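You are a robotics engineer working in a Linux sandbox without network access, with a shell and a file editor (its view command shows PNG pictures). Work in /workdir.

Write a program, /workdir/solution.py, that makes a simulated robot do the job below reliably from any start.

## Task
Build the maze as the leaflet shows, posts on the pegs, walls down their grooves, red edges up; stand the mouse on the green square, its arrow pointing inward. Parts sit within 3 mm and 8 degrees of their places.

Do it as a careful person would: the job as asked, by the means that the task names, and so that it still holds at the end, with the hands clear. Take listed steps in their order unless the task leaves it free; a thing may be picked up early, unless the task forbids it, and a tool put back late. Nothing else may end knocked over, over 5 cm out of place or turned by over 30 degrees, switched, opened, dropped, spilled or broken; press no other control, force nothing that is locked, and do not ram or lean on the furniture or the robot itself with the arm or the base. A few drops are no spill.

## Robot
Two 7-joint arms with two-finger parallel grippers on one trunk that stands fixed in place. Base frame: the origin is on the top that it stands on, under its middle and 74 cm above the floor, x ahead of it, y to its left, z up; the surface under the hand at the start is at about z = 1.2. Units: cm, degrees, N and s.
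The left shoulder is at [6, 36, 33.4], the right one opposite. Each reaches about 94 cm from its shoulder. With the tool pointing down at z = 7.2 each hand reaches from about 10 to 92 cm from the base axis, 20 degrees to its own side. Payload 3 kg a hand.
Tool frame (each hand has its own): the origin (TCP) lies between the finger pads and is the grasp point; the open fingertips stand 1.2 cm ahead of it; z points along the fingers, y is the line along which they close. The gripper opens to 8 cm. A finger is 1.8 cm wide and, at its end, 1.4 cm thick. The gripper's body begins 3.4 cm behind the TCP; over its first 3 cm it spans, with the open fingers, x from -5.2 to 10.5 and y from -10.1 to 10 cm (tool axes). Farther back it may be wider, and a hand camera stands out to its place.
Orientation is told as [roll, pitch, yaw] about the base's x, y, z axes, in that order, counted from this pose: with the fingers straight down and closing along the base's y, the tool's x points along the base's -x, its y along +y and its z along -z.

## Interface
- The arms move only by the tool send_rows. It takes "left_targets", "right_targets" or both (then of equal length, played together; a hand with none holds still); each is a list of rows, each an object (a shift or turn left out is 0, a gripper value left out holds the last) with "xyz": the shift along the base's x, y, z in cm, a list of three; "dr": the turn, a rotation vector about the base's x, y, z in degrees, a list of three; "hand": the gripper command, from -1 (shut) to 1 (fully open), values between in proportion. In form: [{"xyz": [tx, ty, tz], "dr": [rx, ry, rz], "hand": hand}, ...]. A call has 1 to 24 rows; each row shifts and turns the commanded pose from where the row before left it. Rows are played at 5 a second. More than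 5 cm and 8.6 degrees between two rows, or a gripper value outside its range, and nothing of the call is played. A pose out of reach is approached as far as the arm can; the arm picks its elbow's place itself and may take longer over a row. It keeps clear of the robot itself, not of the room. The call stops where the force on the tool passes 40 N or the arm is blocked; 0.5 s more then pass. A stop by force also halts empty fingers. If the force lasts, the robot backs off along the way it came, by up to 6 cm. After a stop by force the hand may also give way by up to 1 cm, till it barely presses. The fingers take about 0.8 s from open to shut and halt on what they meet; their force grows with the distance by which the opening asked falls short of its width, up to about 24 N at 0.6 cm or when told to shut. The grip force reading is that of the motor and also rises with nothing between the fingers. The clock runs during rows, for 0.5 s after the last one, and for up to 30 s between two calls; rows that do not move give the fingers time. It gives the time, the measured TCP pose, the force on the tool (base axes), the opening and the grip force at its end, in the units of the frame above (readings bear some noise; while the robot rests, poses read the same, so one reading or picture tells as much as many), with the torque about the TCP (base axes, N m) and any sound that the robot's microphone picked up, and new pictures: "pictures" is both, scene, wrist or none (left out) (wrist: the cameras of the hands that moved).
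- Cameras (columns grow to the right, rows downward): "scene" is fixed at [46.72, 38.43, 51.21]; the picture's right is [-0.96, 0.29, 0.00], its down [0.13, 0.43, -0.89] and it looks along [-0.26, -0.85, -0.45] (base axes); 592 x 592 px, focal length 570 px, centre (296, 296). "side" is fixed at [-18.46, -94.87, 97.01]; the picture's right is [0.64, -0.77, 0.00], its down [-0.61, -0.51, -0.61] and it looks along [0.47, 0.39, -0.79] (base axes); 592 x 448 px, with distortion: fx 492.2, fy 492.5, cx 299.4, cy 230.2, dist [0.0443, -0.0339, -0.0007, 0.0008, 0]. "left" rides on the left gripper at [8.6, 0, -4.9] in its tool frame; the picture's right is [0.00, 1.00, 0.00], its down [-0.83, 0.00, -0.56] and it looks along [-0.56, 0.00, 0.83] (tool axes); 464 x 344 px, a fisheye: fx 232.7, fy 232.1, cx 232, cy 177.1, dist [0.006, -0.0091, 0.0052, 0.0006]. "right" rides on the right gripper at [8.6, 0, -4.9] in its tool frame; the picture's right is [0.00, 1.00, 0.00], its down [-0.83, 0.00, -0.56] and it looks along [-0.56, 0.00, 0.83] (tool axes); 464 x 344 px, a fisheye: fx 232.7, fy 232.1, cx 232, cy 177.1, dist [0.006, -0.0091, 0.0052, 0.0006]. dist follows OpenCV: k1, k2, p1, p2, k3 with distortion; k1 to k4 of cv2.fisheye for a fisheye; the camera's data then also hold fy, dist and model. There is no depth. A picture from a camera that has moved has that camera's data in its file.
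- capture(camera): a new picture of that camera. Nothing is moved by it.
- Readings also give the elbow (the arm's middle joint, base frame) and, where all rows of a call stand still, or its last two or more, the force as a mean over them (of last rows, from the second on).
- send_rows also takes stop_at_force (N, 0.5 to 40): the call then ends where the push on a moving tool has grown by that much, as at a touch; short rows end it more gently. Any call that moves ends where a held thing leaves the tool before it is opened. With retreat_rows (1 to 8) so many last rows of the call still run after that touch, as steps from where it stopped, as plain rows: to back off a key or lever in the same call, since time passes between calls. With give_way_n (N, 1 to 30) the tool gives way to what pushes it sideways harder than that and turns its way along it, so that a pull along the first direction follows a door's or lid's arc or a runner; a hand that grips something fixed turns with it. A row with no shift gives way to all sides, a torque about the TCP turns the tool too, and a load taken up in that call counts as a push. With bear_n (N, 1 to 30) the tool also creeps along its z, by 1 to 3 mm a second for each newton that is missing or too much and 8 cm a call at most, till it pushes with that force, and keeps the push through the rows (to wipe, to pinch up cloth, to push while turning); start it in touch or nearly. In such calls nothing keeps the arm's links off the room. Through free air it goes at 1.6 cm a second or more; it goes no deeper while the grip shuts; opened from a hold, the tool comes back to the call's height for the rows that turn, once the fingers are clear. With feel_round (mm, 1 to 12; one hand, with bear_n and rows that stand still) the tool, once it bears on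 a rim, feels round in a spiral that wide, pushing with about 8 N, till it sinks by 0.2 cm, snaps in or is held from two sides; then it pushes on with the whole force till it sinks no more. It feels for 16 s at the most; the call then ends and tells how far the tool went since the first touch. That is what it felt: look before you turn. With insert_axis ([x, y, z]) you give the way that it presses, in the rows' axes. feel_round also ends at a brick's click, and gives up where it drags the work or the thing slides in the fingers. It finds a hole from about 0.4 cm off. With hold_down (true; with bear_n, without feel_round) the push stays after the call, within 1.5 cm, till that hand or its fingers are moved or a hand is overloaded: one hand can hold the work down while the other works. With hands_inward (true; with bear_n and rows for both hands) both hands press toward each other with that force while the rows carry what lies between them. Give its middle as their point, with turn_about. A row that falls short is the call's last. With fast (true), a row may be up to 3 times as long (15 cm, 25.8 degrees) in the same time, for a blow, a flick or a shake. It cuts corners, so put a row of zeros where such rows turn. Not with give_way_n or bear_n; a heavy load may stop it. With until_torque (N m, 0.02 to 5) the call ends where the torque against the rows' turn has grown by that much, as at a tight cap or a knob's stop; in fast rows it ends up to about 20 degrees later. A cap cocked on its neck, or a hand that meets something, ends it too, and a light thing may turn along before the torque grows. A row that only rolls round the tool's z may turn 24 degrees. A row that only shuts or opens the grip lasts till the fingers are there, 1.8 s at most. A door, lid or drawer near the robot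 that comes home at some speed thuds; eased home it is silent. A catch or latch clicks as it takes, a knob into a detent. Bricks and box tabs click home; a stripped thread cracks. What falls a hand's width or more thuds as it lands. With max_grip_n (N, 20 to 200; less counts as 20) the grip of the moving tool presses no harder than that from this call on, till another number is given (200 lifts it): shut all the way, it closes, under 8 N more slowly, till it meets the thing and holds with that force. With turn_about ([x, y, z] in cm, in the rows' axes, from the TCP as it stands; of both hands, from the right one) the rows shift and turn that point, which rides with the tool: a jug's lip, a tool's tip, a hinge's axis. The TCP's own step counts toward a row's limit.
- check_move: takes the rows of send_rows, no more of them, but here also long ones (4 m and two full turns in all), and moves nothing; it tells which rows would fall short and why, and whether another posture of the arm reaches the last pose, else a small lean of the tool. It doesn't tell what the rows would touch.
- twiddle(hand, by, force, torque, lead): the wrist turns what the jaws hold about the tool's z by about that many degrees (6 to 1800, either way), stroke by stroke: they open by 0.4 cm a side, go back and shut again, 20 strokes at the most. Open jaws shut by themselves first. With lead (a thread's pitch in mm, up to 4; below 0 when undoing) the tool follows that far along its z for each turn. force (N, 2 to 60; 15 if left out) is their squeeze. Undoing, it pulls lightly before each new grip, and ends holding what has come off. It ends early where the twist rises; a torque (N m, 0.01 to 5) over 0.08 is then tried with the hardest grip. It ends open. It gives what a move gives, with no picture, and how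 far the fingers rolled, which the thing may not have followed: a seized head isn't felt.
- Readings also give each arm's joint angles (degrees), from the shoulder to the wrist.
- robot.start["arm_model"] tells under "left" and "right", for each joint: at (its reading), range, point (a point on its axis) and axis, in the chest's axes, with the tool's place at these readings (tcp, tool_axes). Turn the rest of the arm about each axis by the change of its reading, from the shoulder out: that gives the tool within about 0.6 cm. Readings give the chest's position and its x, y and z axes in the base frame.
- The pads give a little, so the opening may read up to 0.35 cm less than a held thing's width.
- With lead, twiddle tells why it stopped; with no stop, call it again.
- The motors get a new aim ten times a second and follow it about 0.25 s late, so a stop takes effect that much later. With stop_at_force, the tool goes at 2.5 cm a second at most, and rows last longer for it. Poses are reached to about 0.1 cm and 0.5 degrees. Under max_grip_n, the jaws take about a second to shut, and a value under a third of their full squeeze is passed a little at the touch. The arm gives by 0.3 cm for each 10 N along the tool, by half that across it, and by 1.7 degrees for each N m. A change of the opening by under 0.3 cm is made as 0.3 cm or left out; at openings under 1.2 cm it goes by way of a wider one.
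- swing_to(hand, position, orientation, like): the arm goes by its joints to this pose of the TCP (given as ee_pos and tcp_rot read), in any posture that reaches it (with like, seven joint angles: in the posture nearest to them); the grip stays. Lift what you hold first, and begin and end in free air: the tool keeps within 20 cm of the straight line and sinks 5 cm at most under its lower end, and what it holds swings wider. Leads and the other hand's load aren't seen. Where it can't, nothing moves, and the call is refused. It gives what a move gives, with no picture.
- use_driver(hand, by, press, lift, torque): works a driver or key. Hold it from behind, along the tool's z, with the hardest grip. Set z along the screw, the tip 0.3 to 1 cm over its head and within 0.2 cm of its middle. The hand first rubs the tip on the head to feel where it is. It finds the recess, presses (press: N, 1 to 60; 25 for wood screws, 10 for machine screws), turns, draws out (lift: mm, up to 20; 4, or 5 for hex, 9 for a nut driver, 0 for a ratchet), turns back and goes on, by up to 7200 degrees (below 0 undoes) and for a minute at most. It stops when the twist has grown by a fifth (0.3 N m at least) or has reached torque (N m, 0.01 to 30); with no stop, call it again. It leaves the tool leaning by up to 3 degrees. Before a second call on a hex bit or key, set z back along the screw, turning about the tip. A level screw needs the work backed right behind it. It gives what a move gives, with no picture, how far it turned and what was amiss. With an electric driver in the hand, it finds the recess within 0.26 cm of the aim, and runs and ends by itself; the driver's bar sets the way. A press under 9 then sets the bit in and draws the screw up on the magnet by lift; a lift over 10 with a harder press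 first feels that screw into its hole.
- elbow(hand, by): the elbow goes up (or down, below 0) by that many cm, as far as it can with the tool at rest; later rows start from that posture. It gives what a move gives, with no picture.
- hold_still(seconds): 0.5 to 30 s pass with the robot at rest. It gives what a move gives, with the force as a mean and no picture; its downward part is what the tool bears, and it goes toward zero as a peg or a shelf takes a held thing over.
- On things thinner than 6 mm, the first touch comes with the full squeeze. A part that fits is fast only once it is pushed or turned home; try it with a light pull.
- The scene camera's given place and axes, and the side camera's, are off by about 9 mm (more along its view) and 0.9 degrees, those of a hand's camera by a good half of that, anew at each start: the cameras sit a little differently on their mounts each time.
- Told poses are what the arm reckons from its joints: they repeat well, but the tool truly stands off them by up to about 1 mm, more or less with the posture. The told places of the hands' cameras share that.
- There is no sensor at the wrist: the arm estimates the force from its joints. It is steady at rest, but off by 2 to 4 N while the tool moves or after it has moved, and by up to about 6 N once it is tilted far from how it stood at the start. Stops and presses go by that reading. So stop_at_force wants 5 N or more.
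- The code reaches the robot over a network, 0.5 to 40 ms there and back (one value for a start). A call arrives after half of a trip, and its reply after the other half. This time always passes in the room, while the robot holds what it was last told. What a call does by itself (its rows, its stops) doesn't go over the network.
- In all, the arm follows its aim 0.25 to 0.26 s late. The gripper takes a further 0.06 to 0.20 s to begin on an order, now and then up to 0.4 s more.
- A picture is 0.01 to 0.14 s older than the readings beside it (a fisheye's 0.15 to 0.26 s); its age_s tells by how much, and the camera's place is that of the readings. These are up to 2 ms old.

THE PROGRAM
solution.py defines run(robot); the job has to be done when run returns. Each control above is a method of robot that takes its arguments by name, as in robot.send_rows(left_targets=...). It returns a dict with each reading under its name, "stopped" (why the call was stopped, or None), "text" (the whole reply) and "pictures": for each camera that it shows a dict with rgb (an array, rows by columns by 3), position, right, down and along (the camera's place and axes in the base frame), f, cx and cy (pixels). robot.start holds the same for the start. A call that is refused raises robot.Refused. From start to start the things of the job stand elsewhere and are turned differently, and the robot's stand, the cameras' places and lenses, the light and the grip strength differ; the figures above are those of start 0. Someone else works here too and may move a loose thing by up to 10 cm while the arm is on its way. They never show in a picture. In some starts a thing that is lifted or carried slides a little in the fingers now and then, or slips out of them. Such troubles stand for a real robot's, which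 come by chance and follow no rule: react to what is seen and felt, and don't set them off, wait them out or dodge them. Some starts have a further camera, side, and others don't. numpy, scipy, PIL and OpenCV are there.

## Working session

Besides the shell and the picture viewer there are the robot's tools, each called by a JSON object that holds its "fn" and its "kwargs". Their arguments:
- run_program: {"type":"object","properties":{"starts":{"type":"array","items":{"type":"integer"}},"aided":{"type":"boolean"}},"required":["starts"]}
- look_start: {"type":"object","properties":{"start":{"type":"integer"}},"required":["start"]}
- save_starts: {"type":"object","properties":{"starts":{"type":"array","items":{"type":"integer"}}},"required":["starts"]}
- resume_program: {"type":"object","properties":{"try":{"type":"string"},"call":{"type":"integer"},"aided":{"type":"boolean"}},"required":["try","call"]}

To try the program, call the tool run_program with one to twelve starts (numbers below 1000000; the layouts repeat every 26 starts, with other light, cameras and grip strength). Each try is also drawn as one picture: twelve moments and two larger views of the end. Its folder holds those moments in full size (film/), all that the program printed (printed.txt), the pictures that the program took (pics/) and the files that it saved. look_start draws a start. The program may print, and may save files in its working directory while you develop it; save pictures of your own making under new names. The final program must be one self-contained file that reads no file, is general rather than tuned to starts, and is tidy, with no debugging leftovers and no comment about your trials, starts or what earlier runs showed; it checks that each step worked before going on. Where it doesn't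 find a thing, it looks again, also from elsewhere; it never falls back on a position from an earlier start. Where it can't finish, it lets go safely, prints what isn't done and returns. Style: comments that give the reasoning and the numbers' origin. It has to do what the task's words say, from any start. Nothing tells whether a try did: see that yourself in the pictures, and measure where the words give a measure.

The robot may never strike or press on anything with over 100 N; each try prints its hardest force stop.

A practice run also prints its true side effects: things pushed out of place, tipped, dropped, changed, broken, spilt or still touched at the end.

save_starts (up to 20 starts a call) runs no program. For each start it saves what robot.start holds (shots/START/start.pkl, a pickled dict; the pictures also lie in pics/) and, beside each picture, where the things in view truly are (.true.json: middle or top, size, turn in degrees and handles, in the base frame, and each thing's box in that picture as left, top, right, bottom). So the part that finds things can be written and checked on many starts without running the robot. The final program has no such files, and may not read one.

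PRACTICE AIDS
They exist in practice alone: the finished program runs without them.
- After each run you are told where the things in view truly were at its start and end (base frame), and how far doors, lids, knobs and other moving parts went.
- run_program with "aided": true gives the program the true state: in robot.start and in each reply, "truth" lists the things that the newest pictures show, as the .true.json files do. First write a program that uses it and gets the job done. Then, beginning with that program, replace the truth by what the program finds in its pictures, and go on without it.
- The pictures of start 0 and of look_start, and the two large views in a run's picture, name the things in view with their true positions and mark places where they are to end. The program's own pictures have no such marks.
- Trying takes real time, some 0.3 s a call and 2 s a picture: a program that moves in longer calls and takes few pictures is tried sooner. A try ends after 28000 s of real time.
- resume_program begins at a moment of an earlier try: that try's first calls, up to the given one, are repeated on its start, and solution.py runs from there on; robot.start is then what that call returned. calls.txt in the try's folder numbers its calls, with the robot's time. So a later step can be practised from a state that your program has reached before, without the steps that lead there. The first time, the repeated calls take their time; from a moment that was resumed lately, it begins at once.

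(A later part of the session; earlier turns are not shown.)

```bash
cd /workdir; cat src/60_sight.py src/70_survey.py
```

```text
# ---------------------------------------------------------------------------
# Finding things in a picture
# ---------------------------------------------------------------------------

LEVEL = np.array([1, 1, 0.01, 0.01, 0.01, 10])  # how a part that stands on the table may lie off a guess
# The share of its top's edges that makes a part sure; the cap of a wall that lies flat reaches about 0.7.
SURE = {'post': 0.6, 'wall': 0.8, 'mouse': 0.6}


def find_board(view):
    """The board's pose, guessed from its two printed squares and fitted by its edges; or None."""
    (red, green, blue), hue = view.rgb.astype(float).transpose(2, 0, 1), view.tint
    yellow = (hue < -15) & (green < red) & (blue < 0.35 * green)
    masks = (hue < -40) & (green > 1.2 * red), cv2.dilate(yellow.astype(np.uint8), np.ones((3, 3))) > 0
    starts, goals = ([frame[:3, 3] + FLOOR * Z for frame, length, width in view.patches(mask, FLOOR)
                      if SQUARE < width and length < 3 * SQUARE] for mask in masks)
    eye, across = view.camera[:3, 3], node(*CHEQUERED_CELL) - node(*GREEN_CELL)
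    for start, goal in itertools.product(starts, goals):
        # The known distance of the squares makes up for the camera's uncertain height.
        scale = norm(across) / norm(goal - start)
        if abs(scale - 1) < 0.15:
            yaw = np.degrees(np.arctan2(*(goal - start)[1::-1]) - np.arctan2(*across[1::-1]))
            guess = pose(place=eye + ((start + goal) / 2 - eye) * scale - FLOOR * Z) @ turn('z', yaw)
            board, share = fit([view], BOARD_EDGES, guess, [1, 1, 1, 1.5, 1.5, 2], (6, 4, 3, 2, 2), rim_boxes(guess))
            note('board share', share, untwist(board).round(2)) #DEV
            if share > 0.55:
                return board
    return None


def rim_boxes(board):
    return [box_of(slot[0], board @ seat(slot)) for slot in RIM]


def fit_standing(view, kind, guess, blockers):
    """The pose of a part that stands near guess, and the share of its top's edges that agree."""
    return fit([view], TOP_EDGES[kind], guess, LEVEL, (max(2, 0.35 * view.scale(guess)), 2, 2), blockers)


def outline(kind, frame, margin=0.0):
    """Points round the top of a part."""
    half_x, half_y = np.add(HALF[kind], margin)
    return apply(frame, [(x * half_x, y * half_y, TALL[kind]) for x in (-1, -0.5, 0, 0.5, 1) for y in (-1, 1)])


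def guess_standing(view, reds, floor):
    """Red patches of a cap's size, and red marks beside a blue patch, as (kind, poses to try)."""
    red, _, blue = view.colours
    noses = [frame for frame, length, width in view.patches(blue > 1.4 * red + 6, floor + 0.5) if 1.5 < width and length < 8]
    for frame, length, width in view.patches(reds, floor + TALL['mouse']):
        for nose in noses:
            if 0.7 < width and length < 2.8 and 1.2 < apart(frame, nose) < 3.6:
                yaw = np.degrees(np.arctan2(*(nose - frame)[1::-1, 3]))
                yield 'mouse', [flat(*frame[:2, 3], yaw + more, floor) @ shift(x=-BLOCK_AT) for more in (0, -20, 20)]
    for frame, length, width in view.patches(reds, floor + HEIGHT):
        frame = shift(z=floor) @ frame
        blur = 2 / view.scale(frame)
        if 7 < length < 9.5 + blur and width < 1.7 + blur:
            yield 'wall', [frame]
        elif 1.0 < width and length < 2.4 + blur:
            yield 'post', [frame @ turn('z', yaw) for yaw in (0, 30, 60)]  # too small for its patch to tell its turn


def find_standing(view, floor, wanted, blockers, caps):
    """The parts that stand on a floor, in full view at places that are wanted, as
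    (kind, pose). The red of caps, which are known to be something else, is left out."""
    reds, found = view.reds.copy(), []
    reds[reds > 0] = ~view.covered(np.argwhere(reds)[:, ::-1], caps, 0.25)
    for kind, guesses in guess_standing(view, reds, floor):
        # The mouse's arrow, or a piece of a wall's cap, must not pass for a post.
        taken = Boxes(box_of(*each) for each in found).distance(guesses[0][:3, 3] + Z) < 0.3
        margin = 0.3 if kind == 'post' else -1.0 if kind == 'mouse' else -0.3
        if not taken and wanted(guesses[0][:3, 3]) and view.shows(outline(kind, guesses[0], margin), blockers).all():
            frame, share = max((fit_standing(view, kind, guess, blockers) for guess in guesses), key=lambda result: result[1])
            note('  seen', kind, frame[:3, 3].round(2), round(yaw_of(frame), 1), round(share, 2)) #DEV
            if share > SURE[kind]:
                found.append((kind, frame))
    return found


def find_leaflet(view, board):
    """The leaflet's frame, from where its sides stand out against the wood; or None."""
    guess = board @ shift(x=LEAFLET_FOOT)
    lean, across, up = turn('y', LEAFLET_LEAN), np.arange(-32, 32, 0.2), np.linspace(2, 12, 11)
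    pixels = view.project(apply(guess @ lean, [[(0, y, z) for y in across] for z in up]))
    red, _, blue = view.sample(view.rgb, pixels).astype(float).transpose(2, 0, 1)
    paper = np.median(blue / (red + 1), 0)  # white, grey and black have twice the wood's share of blue
    span, rim = round(2 * LEAFLET_HALF / 0.2), 8
    step = np.convolve(paper, np.repeat([1, -1], rim), 'same')
    start = rim + np.argmax(step[rim:-span - rim] - step[span + rim:-rim])
    guess = guess @ shift(y=across[start] + LEAFLET_HALF)
    edges = moved(np.concatenate([edge(side * LEAFLET_HALF, Z, np.linspace(1, 13, 25), side, -X, NONE, PALE)
                                  for side in (Y, -Y)]), lean)
    frame, share = fit([view], edges, guess, [1, 1, 0.01, 0.01, 0.01, 1], (6, 4, 2, 2), rim_boxes(board))
    note('leaflet', untwist(inv(board) @ frame).round(2), round(share, 2)) #DEV
    return frame if share > 0.5 else None


def fit_held(view, held, tool):
    """The pose of a held part in the frame of the tool that holds it, the share of
    its edges that agree, and whether it has slid.

    The pads leave it free only to slide along them and to swivel between them. A free fit
    always agrees a little better, so it counts only if it is clearly better and clearly elsewhere."""
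    upright = held.grip.upright
    edges, top = (moved(each[held.kind], held.expected) for each in (ALL_EDGES if upright else FALLEN_EDGES, TOP_EDGES))
    fingers = finger_boxes(tool, held.width)

    def fit_from(start, coarse, fine):
        if upright:
            start, _ = fit([view], top, start, coarse, (10, 6, 4), fingers)
        return fit([view], edges, start, fine, (4, 3, 2, 2) if upright else (8, 6, 4, 3, 2), fingers)

    firm, share = fit_from(tool, *[(0.15, 0.1, 0.15, 0.3, 0.3, 0.3)] * 2)
    free, free_share = max((fit_from(shift(z=-drop) @ tool @ turn('y', swivel), (0.5, 0.1, 0.5, 0.3, 5, 0.3), (0.3, 0.1, 0.3, 0.3, 5, 0.3))
                            for drop, swivel in itertools.product((0, 0.6, 1.2), (0, -10, 10))), key=lambda result: result[1])
    corners = outline(held.kind, held.expected)
    slid = free_share > share + 0.15 and norm(view.project(apply(free, corners)) - view.project(apply(firm, corners))).max() > 2
    note('held', untwist(inv(tool @ held.expected) @ (free if slid else firm) @ held.expected).round(2), round(share, 2), round(free_share, 2), 'SLID' * int(slid)) #DEV
    return inv(tool) @ (free if slid else firm) @ held.expected, free_share if slid else share, slid


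# ---------------------------------------------------------------------------
# Finding parts that have fallen
# ---------------------------------------------------------------------------

def strange(view, known):
    """For every second row and column: 1 where an unknown part shows, -1 where the
    table or the board does, and 0 where that is unclear or one of the known boxes shows.

    Upward faces are bright and neutral, with 1.5 to 1.7 times the wood's share of blue;
    upright faces are dim and take on the wood's colour; the board is under a quarter as bright as the wood."""
    red, _, blue = view.colours[:, ::2, ::2]
    hue, lit = view.tint[::2, ::2], view.lit[::2, ::2] > 0
    wood = lit & (blue < 0.7 * red) & (red > 40) & (np.abs(hue) < 10)
    if wood.sum() < 300:
        wood = lit & (hue > 20)
        blue = blue / 0.55
    else:
        blue = blue / np.median(blue[wood] / red[wood])
    bright = np.percentile(red[wood], 70) if wood.any() else 140
    signs = -1.0 * ((blue < 1.17 * red) | (blue < 0.55 * bright) | (hue < -15))
    signs[((blue > 1.38 * red) & (blue > bright) & (hue > -15)) | (view.reds[::2, ::2] > 0)] = 1
    signs = cv2.morphologyEx(signs, cv2.MORPH_CLOSE, np.ones((3, 3))) * lit  # over a post's dark groove
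    signs[signs != 0] *= ~view.covered(2 * np.argwhere(signs)[:, ::-1], view.hand() + known, 0.2)
    return signs.astype(np.float32)


def skin(kind):
    """Points on a part's faces, from its middle, and their normals, each as long as its share of the area."""
    half = np.r_[WALL_BODY if kind == 'wall' else HALF[kind][0], HALF[kind][1], HEIGHT / 2]
    points, normals = [], []
    for axis, sign in itertools.product(range(3), (1, -1)):
        counts = np.where(np.arange(3) == axis, 1, np.ceil(half / 0.4)).astype(int)
        grid = (np.array(list(np.ndindex(*counts))) * 2 + 1 - counts) * half / counts
        points += list(grid + sign * half * np.eye(3)[axis])
        normals += [sign * np.eye(3)[axis] * 4 * half.prod() / half[axis] / len(grid)] * len(grid)
    return np.array(points), np.array(normals)


def cover(views, signs, kind, seed, things):
    """The pose near seed in which a part covers most of what is strange in these pictures and
    least of the table, and that area. The best poses of each round, shaken ever less, make the next."""
    points, normals = skin(kind)
    maps = [cv2.GaussianBlur(each, (0, 0), 0.8) for each in signs]

    def areas(turns, middles):
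        placed, facing = points @ turns.transpose(0, 2, 1) + middles[:, None], normals @ turns.transpose(0, 2, 1)
        total = 0
        for view, image in zip(views, maps):
            rays = view.camera[:3, 3] - placed
            seen = np.maximum((facing * rays).sum(-1) / norm(rays), 0)
            total = total + (seen * view.sample(image, view.project(placed) / 2)).sum(1) / len(views)
        # It rests on the table or on something, and within nothing.
        heights = np.minimum(things.distance(placed[:, ::5]), placed[:, ::5, 2]).min(1)
        return total - 3 * np.abs(heights)

    dice, count = np.random.default_rng(0), 400
    leans = dice.normal(0, 30, (count, 2)) * (dice.random((count, 2)) < 0.4)
    leans[:, 0] += 90 * (dice.random(count) < 0.85)
    turns = Rotation.from_euler('xyz', np.c_[leans, dice.uniform(0, 360, count)], degrees=True)
    middles = seed + dice.normal(0, 1, (count, 3))
    for shake in np.geomspace(1, 0.05, 16):
        best = np.repeat(np.argsort(-areas(turns.as_matrix(), middles))[:20], 8)
        turns = Rotation.from_rotvec(dice.normal(0, 14 * shake, (len(best), 3)), degrees=True) * turns[best]
        middles = middles[best] + dice.normal(0, 0.7 * shake, (len(best), 3))
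    area = areas(turns.as_matrix(), middles)
    return pose(turns[area.argmax()].as_matrix(), middles[area.argmax()]) @ shift(z=-HEIGHT / 2), area.max()


def fit_fallen(views, kind, guess, blockers, leeway):
    """The pose of a part that lies about at guess, and the share of its edges that agree.
    One that lies flat can only shift and turn on its floor; any other by about leeway in cm."""
    up = np.abs(guess[2, :3]) > 0.9999
    spread = np.r_[np.where(up, 0.01, 0.5), np.where(up, 6, 0.01)] if up.any() else np.repeat([leeway, 15 * leeway], 3)
    return fit(views, FALLEN_EDGES[kind], guess, spread, (4, 3, 2, 2), blockers)


def find_fallen(views, seed, floor, things, blockers):
    """The post or wall that lies at seed, as (kind, pose); or None. The first of things is the board."""
    blockers = things[1:] + blockers
    signs = [strange(view, blockers) for view in views]
    near = Boxes(box for box in things if Boxes([box]).distance(seed) < 9)
    (guess, area), kind = max(((cover(views, signs, kind, seed, near), kind) for kind in FALLEN_EDGES), key=lambda result: result[0][1])
    # Only the red cap tells its top from its foot. Most parts come to lie flat, so that is believed sooner.
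    results = []
    for end in (guess, guess @ shift(z=HEIGHT) @ turn('x', 180)):
        results.append(fit_fallen(views, kind, end, blockers, 0.4))
        frame, share = fit_fallen(views, kind, laid_flat(kind, end, floor), blockers, 0.4)
        results.append((frame, share + 0.06))
    frame, share = max(results, key=lambda result: result[1])
    note('fallen', kind, middle_of(kind, frame).round(2), frame[2, :3].round(2), 'area', round(area, 1), 'shares', [round(float(each), 2) for _, each in results]) #DEV
    return (kind, frame) if area > 1.2 and share > 0.45 else None


# ---------------------------------------------------------------------------
# Getting to know the bench
# ---------------------------------------------------------------------------

ALOFT = FLOOR + HEIGHT + 4  # a hand that is not at work on the table stays this high
LOOK_DOWN = pose(np.array([Y, X, -Z]).T)  # a camera that looks straight down, as it does from an unturned hand


class Surveyor:
    """Moves the arms about and keeps the room's picture up to date."""

    def __init__(self, robot):
        self.arms = [Arm(robot, 'right'), Arm(robot, 'left')]
        self.room = Room(self.arms)
        self.sightings = []  # (arm, its tool's pose, the board's pose in its camera's frame)
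        self.hints = []      # places where a part was last, before it fell or vanished

    def other(self, arm):
        return self.arms[arm is self.arms[0]]

    def space(self, arm, without=()):
        """The arm's free space once the other arm is parked."""
        return Space(self.room, arm, self.room.parked(self.other(arm)), without)

    def travel(self, arm, postures):
        """Swings to the nearest of these postures that there is a way to."""
        space = Space(self.room, arm, self.other(arm).joints)
        goals = sorted(postures, key=lambda goal: norm(goal - arm.joints))
        for attempt in range(6):
            # The robot may refuse a leg that seems clear: then another goal is tried, and a roundabout way.
            freedom = 0.05 if arm.held and attempt < 4 else 0
            way = space.route(arm.joints, goals[5 * attempt % len(goals)], arm.shape(), attempt // 2 % 2 * attempt, freedom)
            if way and all(map(arm.swing, way)):
                return
        raise Failed(f'no clear way for the {arm.side} arm')

    def is_parked(self, arm):
        return np.abs(arm.joints - self.room.parked(arm)).max() < 12

    def park(self, arm):
        if not self.is_parked(arm):
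            self.travel(arm, [self.room.parked(arm)])

    def go(self, arm, postures):
        self.park(self.other(arm))
        self.travel(arm, postures)

    def outlooks(self, arm, point, distance, headings=range(0, 360, 30), leans=(0, 17, 34)):
        """The ways to look down at a point, as (cost, the tool's pose, postures), best first."""
        space, found = self.space(arm), []
        for heading, lean in itertools.product(headings, leans):
            tool = flat(*point[:2], heading) @ turn('y', -lean) @ shift(z=distance) @ LOOK_DOWN @ inv(arm.mount)
            cost, postures = space.descent([tool], arm.shape(), least=ALOFT)
            if cost < np.inf:
                found.append((cost + lean / 30 + norm(postures - arm.joints).min() / 100, tool, postures))
        return sorted(found, key=lambda option: option[0])

    def look_from(self, arm, postures):
        if arm.held is None and arm.opening > 4:
            arm.jaws(2)  # open fingers hide more
        self.go(arm, postures)
        return arm.look()

    # -- the board and the cameras --

    def locate_board(self):
        """Looks along the bench till the board shows."""
        for arm in self.arms:
            # Up and back is away from the leaflet and the wall behind it, wherever they are.
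            x, _, z = arm.tool[:3, 3]
            arm.move(shift(x=min(50 - x, 0), z=max(38 - z, 0)) @ arm.tool, 4)
        right, left = self.arms
        for arm, y in ((right, -25), (right, -45), (right, 0), (left, 25), (left, 0)):
            for _, _, postures in self.outlooks(arm, (BOARD_AHEAD, y), 48)[:1]:
                view = self.look_from(arm, postures)
                self.room.board = find_board(view)
                if self.room.board is not None:
                    self.record(arm, view, self.room.board)
                    return arm
        raise Failed('the board is not to be seen')

    def record(self, arm, view, board):
        """Takes in a sighting of the board and works out anew where the board is and how the cameras sit."""
        self.sightings.append((arm, view.tool, inv(view.camera) @ board))
        guess = self.room.board

        def unpack(x):
            return (flat(guess[0, 3] + x[0], guess[1, 3] + x[1], yaw_of(guess) + x[2]),
                    {each: each.told_mount @ twist(six) for each, six in zip(self.arms, x[3:].reshape(2, 6))})

        def misses(x):
            # Told poses agree to about 0.04 cm and 0.1 degrees; a mount is off by about 0.6 cm and 0.6 degrees.
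            found, mounts = unpack(x)
            return np.concatenate([untwist(inv(found) @ tool @ mounts[each] @ seen) / np.repeat([0.04, 0.1], 3)
                                   for each, tool, seen in self.sightings] + [x[3:] / 0.6])

        start = np.concatenate([np.zeros(3)] + [untwist(inv(each.told_mount) @ each.mount) for each in self.arms])
        result = least_squares(misses, start, loss='soft_l1', f_scale=2)
        self.room.board, mounts = unpack(result.x)
        note('adjust', untwist(self.room.board).round(3), result.x[3:].round(3), result.fun[-18:-12].round(1)) #DEV
        for each in self.arms:
            each.mount = mounts[each]
        view.mount = arm.mount

    def calibrated(self, arm):
        return sum(each is arm for each, _, _ in self.sightings) >= 3

    def calibrate(self, arm):
        """Three sightings of the board with the hand turned well apart fix a camera's mount."""
        tried = [tool for each, tool, _ in self.sightings if each is arm]
        while not self.calibrated(arm):
            middle = self.room.board[:2, 3]
            nearer = (arm.shoulder[:2] - middle) * max(1 - 65 / norm(arm.shoulder[:2] - middle), 0)
            options = [(tool, postures) for _, tool, postures in self.outlooks(arm, middle + nearer, 32, leans=(17, 34) if tried else (0, 17))
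                       if all(norm(untwist(inv(old) @ tool)[3:]) > 55 for old in tried)]
            if not options:
                raise Failed(f'the {arm.side} camera cannot be calibrated')
            tried.append(options[0][0])
            view = self.look_from(arm, options[0][1])
            board = find_board(view)
            if board is None:
                board = self.sight_board(arm, view, reach=6)
            if board is not None:
                self.record(arm, view, board)

    def sight_board(self, arm, view, reach=3, near=np.eye(4)):
        """The board's pose as this picture shows it, best around a place on the board; or None."""
        blockers = self.room.blockers(arm) + self.room.things()[1:]
        spread = np.repeat([0.1, 0.15], 3) * reach / 3
        frame, share = fit([view], moved(BOARD_EDGES, inv(near)), self.room.board @ near, spread, (reach, 3, 2, 2), blockers)
        note('sight board', round(share, 2), untwist(inv(self.room.board @ near) @ frame).round(3)) #DEV
        return frame @ inv(near) if share > 0.55 else None

    def locate_leaflet(self, arm):
        for _, tool, postures in self.outlooks(arm, self.room.board[:2, 3] + (12, 0), 40, headings=(0, -20, 20), leans=(34,)):
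            view = self.look_from(arm, postures)
            board = self.sight_board(arm, view)
            if board is not None:
                self.record(arm, view, board)
            self.room.leaflet = find_leaflet(view, self.room.board)
            if self.room.leaflet is not None:
                return

    # -- the loose parts --

    def observe(self, arm, view):
        """Brings the list of standing loose parts up to date with a picture."""
        room, eye, blockers = self.room, view.camera[:3, 3], self.room.blockers(arm)
        built = Boxes(box_of(slot[0], room.board @ seat(slot)) for slot in RIM + room.built)

        def steep(point):  # the steeper the view, the better it tells a place
            return norm(point[:2] - eye[:2]) < 1.5 * eye[2]

        found = find_standing(view, 0, lambda point: steep(point) and room.on_table(point), blockers, room.caps())
        if self.missing():
            found += find_standing(view, FLOOR, lambda point: steep(point) and room.on_board(point) and built.distance(point + Z) > 0.7,
                                   blockers, room.caps())
        unseen = [part for part in room.loose if part.standing]
        for kind, frame in found:
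            distance = norm(frame[:3, 3] - eye)
            known = [part for part in unseen if part.kind == kind and apart(part.frame, frame) < 1.5]
            if not known:
                room.loose.append(Loose(kind, frame, distance))
                note('new', kind, frame[:3, 3].round(1), round(yaw_of(frame))) #DEV
                continue
            part = known[0]
            unseen.remove(part)
            if distance < part.seen_from + 5 or apart(part.frame, frame) > distance / 40:
                part.frame, part.seen_from = nearest_alike(kind, frame, part.frame), distance
        for part in unseen:
            # Even in a glare its top keeps a tint of over 10.
            marks = apply(part.frame, [(BLOCK_AT * (part.kind == 'mouse'), y, TALL[part.kind]) for y in (-0.5, 0, 0.5)])
            if (steep(part.middle) and view.shows(outline(part.kind, part.frame), blockers + room.things([part])[1:]).all()
                    and view.sample(view.tint, view.project(marks)[None]).max() < 10):
                self.lose(part)

    def lose(self, part):
        note('gone', part.kind, part.middle.round(1)) #DEV
        self.room.loose.remove(part)
        self.hints.append(part.middle)

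    def missing(self):
        """How many of the parts still needed are not known to be anywhere."""
        needed = [slot[0] for step in LEAFLET for slot in step if slot not in self.room.built]
        known = [part.kind for part in self.room.loose] + [arm.held.kind for arm in self.arms if arm.held]
        return sum(max(needed.count(kind) - known.count(kind), 0) for kind in HALF)

    def handicap(self, arm):
        """What it costs to get an arm ready."""
        return 0.6 * (not self.is_parked(self.other(arm))) + 0.8 * (not self.calibrated(arm))

    def looks_at(self, point, distance):
        """Pictures of a point from above, the handiest first, each from well off the others; as (arm, view)."""
        options = [(cost + self.handicap(arm), arm, tool, postures) for arm in self.arms
                   for cost, tool, postures in self.outlooks(arm, point, distance)]
        eyes, faults = [], 0
        for _, arm, tool, postures in sorted(options, key=lambda option: option[0]):
            eye = (tool @ arm.mount)[:3, 3]
            if faults < 3 and all(norm(eye - other) > 0.4 * distance for other in eyes):
                eyes.append(eye)
                try:
                    self.calibrate(arm)
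                    view = self.look_from(arm, postures)
                except Failed:
                    faults += 1
                    continue
                board = self.sight_board(arm, view) if distance > 35 else None
                if board is not None:
                    self.record(arm, view, board)
                self.observe(arm, view)
                yield arm, view

    def oddities(self, view, blockers):
        """The places on the bench where a picture shows something unknown of a part's size, the largest first."""
        room, eye = self.room, view.camera[:3, 3]
        signs = strange(view, room.things()[1:] + blockers)
        found = []
        for frame, length, width in view.patches(np.kron(signs > 0, np.ones((2, 2))), FLOOR + 0.6):
            point = frame[:3, 3] + (FLOOR + 0.6) * Z
            if (0.6 < width < 9 and 1.2 < length < 16 and norm(point[:2] - eye[:2]) < eye[2]
                    and (room.on_table(point) or room.on_board(point))
                    and all(norm(point[:2] - each.shoulder[:2]) > BASE_FOOT[0] + 1 for each in self.arms)):
                found.append((length * width, point))
        return [point for _, point in sorted(found, key=lambda each: -each[0])]

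    def inspect(self, point):
        """Finds out what lies at a place, from up to four sides."""
        views = []
        for arm, view in itertools.islice(self.looks_at(point, 21), 4):
            if not views:
                near = [odd for odd in self.oddities(view, self.room.blockers(arm)) if norm(odd - point) < 5]
                if not near or not self.missing():
                    return
                point = near[0]
            views.append(view)
        if len(views) > 1:
            blockers = MAST + [self.room.easel()]
            dump('fallen', views, point, self.room.floor(point), self.room.things(), blockers) #DEV
            found = find_fallen(views, point, self.room.floor(point), self.room.things(), blockers)
            if found:
                self.room.loose.append(Loose(*found))

    def search(self):
        """Looks over the bench, from ever more places, till all parts are found. Where there
        are hints it begins with them, and also follows up whatever may be a fallen part."""
        x, y = self.room.board[:2, 3]
        hints, self.hints, inspected = self.hints, [], []
        places = ([(point, 30) for point in hints] + [((x, y + side), 42) for side in (-33, 33)]
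                  + [((x + ahead, y + side), 36) for ahead, side in ((-20, 30), (-20, -30), (-20, 0), (14, 36), (14, -36), (0, 0))]
                  + [((x + ahead, y + side), 28) for ahead in (-26, -6, 16) for side in (-48, -28, -9, 9, 28, 48)])
        for point, distance in places:
            if not self.missing():
                break
            for arm, view in itertools.islice(self.looks_at(point, distance), 1):
                if hints:
                    self.follow_up(view, self.room.blockers(arm), inspected)
        self.hints = []

    def follow_up(self, view, blockers, inspected):
        """Inspects a picture's oddities, each twice at the most: one patch may be two parts that touch."""
        def visits(point):
            return sum(norm(point - old) < 2 for old in inspected)

        for _ in range(3):
            point = min(self.oddities(view, blockers), key=visits, default=None) if self.missing() else None
            if point is not None and visits(point) < 2:
                inspected.append(point)
                self.inspect(point)
```

```bash
cd /workdir; cat src/80_plan.py
```

```text
# ---------------------------------------------------------------------------
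# Grips
# ---------------------------------------------------------------------------

HOVER = 6.5  # over a grip's pose: a held part's foot then passes 1.7 cm over the rim
SLACK = 0.7  # how much wider than a part the fingers open to let it go
STAND_OFF = 15.0  # how far from the part a hand begins and ends a handover


def tip_depth(tilt, roll=0):
    """How far the lowest corner of a pad lies under the TCP."""
    return 1.2 * np.cos(np.radians(tilt)) + 0.9 * abs(np.sin(np.radians(tilt))) + abs(roll) / 20


class Grip:
    """How a hand holds a part. The TCP is at base in the part's frame, whose y is the line on
    which the fingers close; the hand is tilted about that line (above 0 the camera goes up).
    Where nothing else reaches, it may come rolled and skewed; the closing pads then turn
    the part to suit them. up is upward in the part's frame."""

    def __init__(self, kind, base, tilt=0, roll=0, skew=0, cost=0, up=Z):
        self.kind, self.base, self.upright = kind, base, base[2, 2] > 0.99
        # A hand is tilted far to reach in beside an arm's base, so it comes and goes on a slant.
        self.back = (base @ turn('z', skew))[:3, 0]
        self.out = up + 0.6 * (tilt > 30) * self.back
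        self.skewed = abs(skew) > 10
        self.holding = base @ turn('y', tilt) @ DOWN
        coming = base @ turn('z', skew) @ turn('x', roll) @ turn('y', tilt) @ DOWN
        self.width = np.ptp(self.between(self.holding, (0,), 0))
        # The fingers pass the part with 0.5 cm to spare, all the way down.
        passed = self.between(coming, np.arange(0, HEIGHT, 0.6), 0.25)
        self.coming, self.opening = coming @ shift(y=(passed.min() + passed.max()) / 2), np.ptp(passed) + 1.0
        self.cost = cost + abs(tilt) / 30 + abs(roll) / 15 + abs(skew) / 20
        self.name = (base[:3, 3].round(1).tolist(), base[:3, 1].round().tolist(), round(tilt), round(roll), round(skew)) #DEV

    def between(self, tool, heights, margin):
        """Where along the closing line the part lies in the fingers' way."""
        x, y, z = np.vstack([apply(inv(pose(place=height * self.out) @ tool), CLOUD[self.kind]) for height in heights]).T
        return y[(np.abs(x) < 0.9 + margin) & (z < 1.2 + margin)]


def upright_grip(kind, offset, tilt, roll=0, skew=0):
    """The pads cover the upper half of a post or wall; a little less where the box on the hand's back comes low."""
    return Grip(kind, shift(offset, 0, 2.8 + max(tilt - 40, 0) / 100), tilt, roll, skew, abs(offset) / 3)


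def mouse_grips(tilt, roll=0, skew=0):
    """By its block from before and behind, by its wheels, or from nose to tail."""
    return [Grip('mouse', flat(x, 0, side + flip, clear + tip_depth(tilt, roll)), tilt, roll, skew, cost) for flip in (0, 180)
            for x, clear, side, cost in ((BLOCK_AT, 0.9, 90, 0), (BLOCK_AT, 0.5, 0, 0.3), (0, 0.17, 90, 1.5))]


def by_cost(grips):
    return sorted((grip for grip in grips if grip.opening <= 8), key=lambda grip: grip.cost)


@functools.cache
def fine_grips(kind):
    """Those that are exact enough to build with."""
    tilts = (0, 12, -10, 24)
    if kind == 'mouse':
        return by_cost(grip for tilt in tilts for grip in mouse_grips(tilt))
    if kind == 'post':
        return by_cost(upright_grip(kind, 0, tilt) for tilt in tilts)
    # A wall right before an arm's base can be put in only from the side, held by its very end.
    sideways = [(3, 36), (3.6, 48), (3.9, 60)]
    return by_cost(upright_grip(kind, *each) for each in list(itertools.product((0, 1.8, -1.8, 3), tilts)) + sideways)


@functools.cache
def rough_grips(kind):
    """All those that will do to move an upright part to a handier place."""
    dice, tilts = np.random.default_rng(0), (0, 12, -10, 24, -22, 36, 48, 60)
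    if kind == 'mouse':
        return by_cost(grip for each in itertools.product(tilts, (0, 12, -12), (0, 18, -18)) for grip in mouse_grips(*each))
    # Tilted far, the pads reach 1.5 cm past the TCP, which may then stay short of the part.
    offsets, short, skew = ((0, 1.8, -1.8, 3, -3, 3.9, -3.9), 4.4, 48) if kind == 'wall' else ((0,), 1.1, 35)
    square = list(itertools.product(offsets, tilts)) + [(short, 48), (short, 60)]
    choices = square + square[-2:] * len(offsets)
    return by_cost([upright_grip(kind, *each) for each in square]
                   + [upright_grip(kind, *choices[dice.integers(len(choices))], dice.choice((0, dice.uniform(-26, 26))), dice.uniform(-skew, skew))
                      for _ in range(28 * len(choices))])


def fallen_grips(kind, frame):
    """Grips for a post or wall that lies anyhow: across each of its axes that is about level, as deep as may be."""
    up, grips = frame[2, :3], []
    for axis, sign in itertools.product((X, Y, Z)[kind == 'wall':], (1, -1)):
        if abs(axis @ up) > 0.75:
            continue
        along = np.cross(sign * axis, up) / norm(np.cross(axis, up))
        level = pose(np.array([along, sign * axis, np.cross(along, sign * axis)]).T, HEIGHT / 2 * Z)
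        x, _, z = apply(inv(level), CLOUD[kind]).T
        slope = np.degrees(np.arcsin(sign * axis @ up))
        rolls = (0, 14, -14) if abs(slope) < 8 else (0, -slope / 2, -slope)
        for share, tilt, roll, depth in itertools.product((0, 0.55, -0.55, 0.8, -0.8), (0, 20, -16, 36), rolls, (2, 1.4, 0.83, 0.6)):
            offset = share * x.max()
            height = z[np.abs(x - offset) < 0.6].max() - depth + tip_depth(tilt)
            grips.append(Grip(kind, level @ shift(offset, 0, height), tilt, roll, 0, 2 + 2.5 * max(1.4 - depth, 0) + abs(share), up))
    return by_cost(grips)


@functools.lru_cache(500)
def taking_grips(given):
    """The upright grips by which the other hand can take over a part that one holds by the given grip, as (cost, grip)."""
    found = []
    offsets = (1.8, -1.8, 3, -3, 0) if given.kind == 'wall' else (0,)
    for offset, tilt, angle in itertools.product(offsets, (0, 15, 30, -12, -24), ALIKE[given.kind]):
        # 0.3 cm higher than for building, which leaves the other fingers room on a post.
        grip = Grip(given.kind, turn('z', angle) @ shift(offset, 0, 3.1), tilt, cost=abs(offset) / 3)
        moments = ([((given.holding, given.width), (shift(z=back) @ grip.holding, grip.opening + 1)) for back in (0, 1.5, 4, 8)]
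                   + [((given.holding @ shift(z=-back), given.width + SLACK), (grip.holding, grip.width)) for back in (0, 1.5, 4, 8)])
        gap = np.inf
        for moment in moments:
            gap = min(gap, hands_apart(*moment)) if gap > 0.2 else 0
        if gap > 0.2:
            found.append((grip.cost / 2 + 3 * max(0.9 - gap, 0), grip))
    return sorted(found, key=lambda each: each[0])


# ---------------------------------------------------------------------------
# Choosing a part, an arm and a grip
# ---------------------------------------------------------------------------

class Way:
    """A straight way down for a hand that stands at tool in a part's frame, upright or along out in that
    frame. Of the part's like poses it takes the one that suits the arm best; it may have to end short of it."""

    def __init__(self, space, frame, tool, opening, turns=(0,), shorts=(0,), out=None):
        self.arm, self.cost, self.frame, self.postures, self.short = space.arm, np.inf, frame, [], 0
        for short, angle in itertools.product(shorts, turns):
            if short < self.cost:
                turned = frame @ turn('z', angle)
                up = Z if out is None else turned[:3, :3] @ out
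                cost, postures = space.descent([pose(place=height * up) @ turned @ tool for height in (short, HOVER / 2, HOVER)], hand_balls(opening))
                if cost + short < self.cost:
                    self.cost, self.frame, self.postures, self.short = cost + short, turned, postures, short
        self.end = shift(z=self.short) @ self.frame @ tool


class Move:
    """What is done next with a part. The hand goes down the way fetch. With a grip it takes the part,
    to a slot if there is a way bring; without one it drags the part by the shift drag."""

    def __init__(self, cost=np.inf, part=None, fetch=None, grip=None, bring=None, drag=None):
        self.cost, self.part, self.fetch, self.grip, self.bring, self.drag = cost, part, fetch, grip, bring, drag


class Planner(Surveyor):

    def way_to_part(self, space, part, grip):
        return Way(space, part.frame, grip.coming, grip.opening, ALIKE[part.kind] if part.upright else (0,), out=grip.out)

    def way_to_slot(self, space, slot, tool, width):
        # A wall that is well in its grooves may be let go early; it slides down by itself.
        return Way(space, self.room.board @ seat(slot), tool, width + SLACK, ALIKE[slot[0]], (0, 0.8, 1.4, 2.0) if slot[0] == 'wall' else (0,))

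    def direct(self, slot, parts, without=(), known=None):
        """The cheapest move of one of these parts straight into a slot. The ways to the slot are kept in known."""
        best, known = Move(), {} if known is None else known
        parts = [part for part in parts if part.upright and part.kind == slot[0]]
        for arm in sorted(self.arms, key=self.handicap):
            space = self.space(arm, without)
            for grip in fine_grips(slot[0]):
                cost = self.handicap(arm) + grip.cost
                if cost >= best.cost or not parts:
                    break
                if (arm, grip) not in known:
                    known[arm, grip] = self.way_to_slot(space, slot, grip.holding, grip.width)
                bring = known[arm, grip]
                for part in parts:
                    if cost + bring.cost < best.cost:
                        fetch = self.way_to_part(space, part, grip)
                        if cost + bring.cost + fetch.cost < best.cost:
                            best = Move(cost + bring.cost + fetch.cost, part, fetch, grip, bring)
        return best

    def pick(self, parts, without=()):
        """The cheapest way to take up one of these parts at all."""
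        best = Move()
        for part in parts:
            grips = rough_grips(part.kind) if part.upright else fallen_grips(part.kind, part.frame)
            for arm in self.arms:
                space = self.space(arm, without)
                for grip in grips:
                    cost = self.handicap(arm) + grip.cost
                    if cost >= best.cost:
                        break
                    fetch = self.way_to_part(space, part, grip)
                    cost += fetch.cost
                    if cost < best.cost and not grip.upright:
                        # What the other hand cannot take over will have to be laid down and taken again.
                        cost += min((each for each, _ in taking_grips(grip)), default=6)
                    if cost < best.cost:
                        best = Move(cost, part, fetch, grip)
        return best

    def touch(self, part, point, drag=NONE):
        """The cheapest way to set the shut fingers on a part at a point of its top, and to shift them from there."""
        best = Move()
        for arm, tilt, yaw in itertools.product(self.arms, (0, 20, 40, 50, 60), range(0, 360, 30)):
            cost, tool = self.handicap(arm) + tilt / 20, shift(z=tip_depth(tilt)) @ turn('y', tilt) @ DOWN
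            if cost < best.cost:
                space = self.space(arm, [part])
                ways = [Way(space, flat(*(point + share * drag)[:2], yaw, point[2]), tool, 0) for share in np.linspace(0, 1, 1 + int(norm(drag)))]
                cost += max(way.cost for way in ways)
                if cost < best.cost:
                    best = Move(cost, part, ways[0], drag=drag)
        return best

    def dragging(self, part):
        """A drag that gets a part out of a tight place: to where it can be taken, or else to where it has more room."""
        room, options = self.room, []
        around = Boxes(room.things([part])[1:] + room.blockers())
        bodies = Boxes(MAST + [room.easel()] + [(shift(*arm.shoulder[:2]), (-7, -7, 0), (7, 7, 30)) for arm in self.arms])
        points = apply(part.frame, CLOUD[part.kind][::5])
        for length, heading in itertools.product((1.5, 3, 5, 8, 12), np.radians(np.arange(0, 360, 22.5))):
            drag = length * np.array([np.cos(heading), np.sin(heading), 0])
            gaps = [around.distance(points + share * drag).min() for share in np.linspace(0, 1, 2 + int(2 * length))]
            end = part.middle + drag
            if min(gaps) > min(gaps[0], 0.2) - 0.1 and (room.on_board(end) == room.on_board(part.middle)) and (room.on_board(end) or room.on_table(end)):
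                options.append((length / 10 - min(gaps[-1], 4) - min(bodies.distance(end), 15) / 3, drag))
        # It follows best if pressed in its middle; of a wall only an end may be within reach.
        spots = [apply(part.frame, (x, 0, HEIGHT / 2)) for x in (0, 2, -2, 3.6, -3.6)] if part.kind == 'wall' else [part.middle]
        tops = [np.r_[spot[:2], points[norm(points[:, :2] - spot[:2]) < 0.9, 2].max()] for spot in spots]
        best = Move()
        for cost, drag in sorted(options, key=lambda option: option[0])[:8]:
            move = next((move for move in (self.touch(part, top, drag) for top in tops) if move.part), None)
            if move:
                there = Loose(part.kind, laid_flat(part.kind, pose(place=drag) @ part.frame, room.floor(part.middle)))
                move.cost += cost + min(self.pick([there], [part]).cost, 30)
                best = min(best, move, key=lambda each: each.cost)
        return best

    def moves(self, slot):
        """Moves toward filling a slot, in the order of preference; some may be impossible."""
        room = self.room
        parts = [part for part in room.loose if part.kind == slot[0]]
        others = [part for part in room.loose if part.kind != slot[0]]
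        # What has fallen on the board is easiest to get at before more walls stand,
        # and a wall in the open side would fence in what is right before it.
        front = slot[0] == 'wall' and slot[1][1] == slot[2][1] == 0
        strays = [part for part in room.loose if room.on_board(part.middle) or front and apart(part.frame, room.board @ seat(slot)) < 8]
        yield self.direct(slot, [part for part in strays if room.on_board(part.middle)], strays)
        yield self.pick(strays)
        yield from (self.dragging(part) for part in strays if not part.upright)
        yield self.direct(slot, parts)
        yield from (self.dragging(part) for part in parts if part.escapes > 3)
        yield self.pick(parts)
        # Parts of other kinds may stand in the way.
        hemmed = self.pick(parts, others).part
        for other in sorted(others, key=lambda other: apart(other.frame, hemmed.frame))[:3] if hemmed else ():
            yield self.pick([other])
        yield from map(self.dragging, parts)

    def order(self, step):
        """A step's slots, those nearest to an arm's base first: the hand has least room there."""
        return sorted(step, key=lambda slot: min(apart(self.room.board @ seat(slot), pose(place=arm.shoulder)) for arm in self.arms))

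    # -- where a held part can go --

    def spots(self):
        """Free places on the table beside and before the board, the roomiest first."""
        things = Boxes(self.room.things() + self.room.blockers())
        spots = [self.room.board @ shift(x, y) for x in range(-20, 9, 4) for y in range(-48, 49, 4)]
        spots = [(things.distance(spot[:3, 3] + Z), spot) for spot in spots if self.room.on_table(spot[:3, 3])]
        return [spot for room, spot in sorted(spots, key=lambda each: -each[0]) if room > 5.5]

    def staging(self, arm, rest, slot):
        """The way down to a free spot for the held part, resting at rest; or None. A part
        for the slot should be able to go into it from there."""
        held, space, known, options = arm.held, self.space(arm), {}, []
        for spot in self.spots():
            for yaw in range(0, 360, 45):
                way = Way(space, spot @ turn('z', yaw) @ rest, inv(held.frame), held.width + SLACK)
                if way.cost < np.inf:
                    part = Loose(held.kind, way.frame)
                    onward = self.direct(slot, [part], known=known).cost if part.upright and held.kind == slot[0] else 0
                    options.append((way.cost + min(onward, 100), way))
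            if sum(cost < 100 for cost, _ in options) > 20 or len(options) > 200:
                break
        return min(options, key=lambda option: option[0])[1] if options else None

    def meeting(self, giver):
        """Where the other hand can take over the giver's part: its grip, and the postures
        of the giver and of the taker at STAND_OFF; or None."""
        taker, holding, best = self.other(giver), inv(giver.held.frame), (np.inf, None)
        give_space, take_space = self.space(giver), self.space(taker)
        dice = np.random.default_rng(len(self.room.mishaps))
        for grip_cost, grip in taking_grips(giver.held.grip)[:6]:
            # Both hands point down as well as they can, each from its own side.
            ahead, across = grip.holding[:3, 2] + holding[:3, 2], grip.holding[:3, 2] - holding[:3, 2]
            level = Rotation.align_vectors([np.sign(giver.shoulder[1]) * Y, -Z], [across, ahead + 0.01], [np.inf, 1])[0]
            for _ in range(60):
                middle, askew = dice.uniform((26, -32, 15), (46, 32, 27)), dice.normal(0, (15, 15, 35))
                frame = twist(np.r_[middle, askew]) @ pose(level.as_matrix()) @ shift(z=-HEIGHT / 2)
                # A part that fell from here would be harder to get off the board than off the table.
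                cost = grip_cost + middle[2] / 10 + self.room.on_board(middle) + max(2 * (frame @ holding)[2, 2] + 1, 0)
                give_cost, gives = give_space.descent([frame @ holding @ shift(z=-back) for back in (STAND_OFF, STAND_OFF / 2, 0)], giver.shape(), ALOFT)
                if cost + give_cost < best[0]:
                    line = [frame @ shift(z=back) @ grip.holding for back in (0, STAND_OFF / 2, STAND_OFF)]
                    take_cost, takes = take_space.descent(line, hand_balls(grip.opening), ALOFT)
                    if cost + give_cost + take_cost < best[0]:
                        takes = takes[Space(self.room, taker, gives[0]).link_gaps(takes) > STAND_OFF / 3]
                        if len(takes):
                            best = cost + give_cost + take_cost, (grip, gives[:1], takes)
        note('meeting cost', best[0]) #DEV
        return best[1]
```

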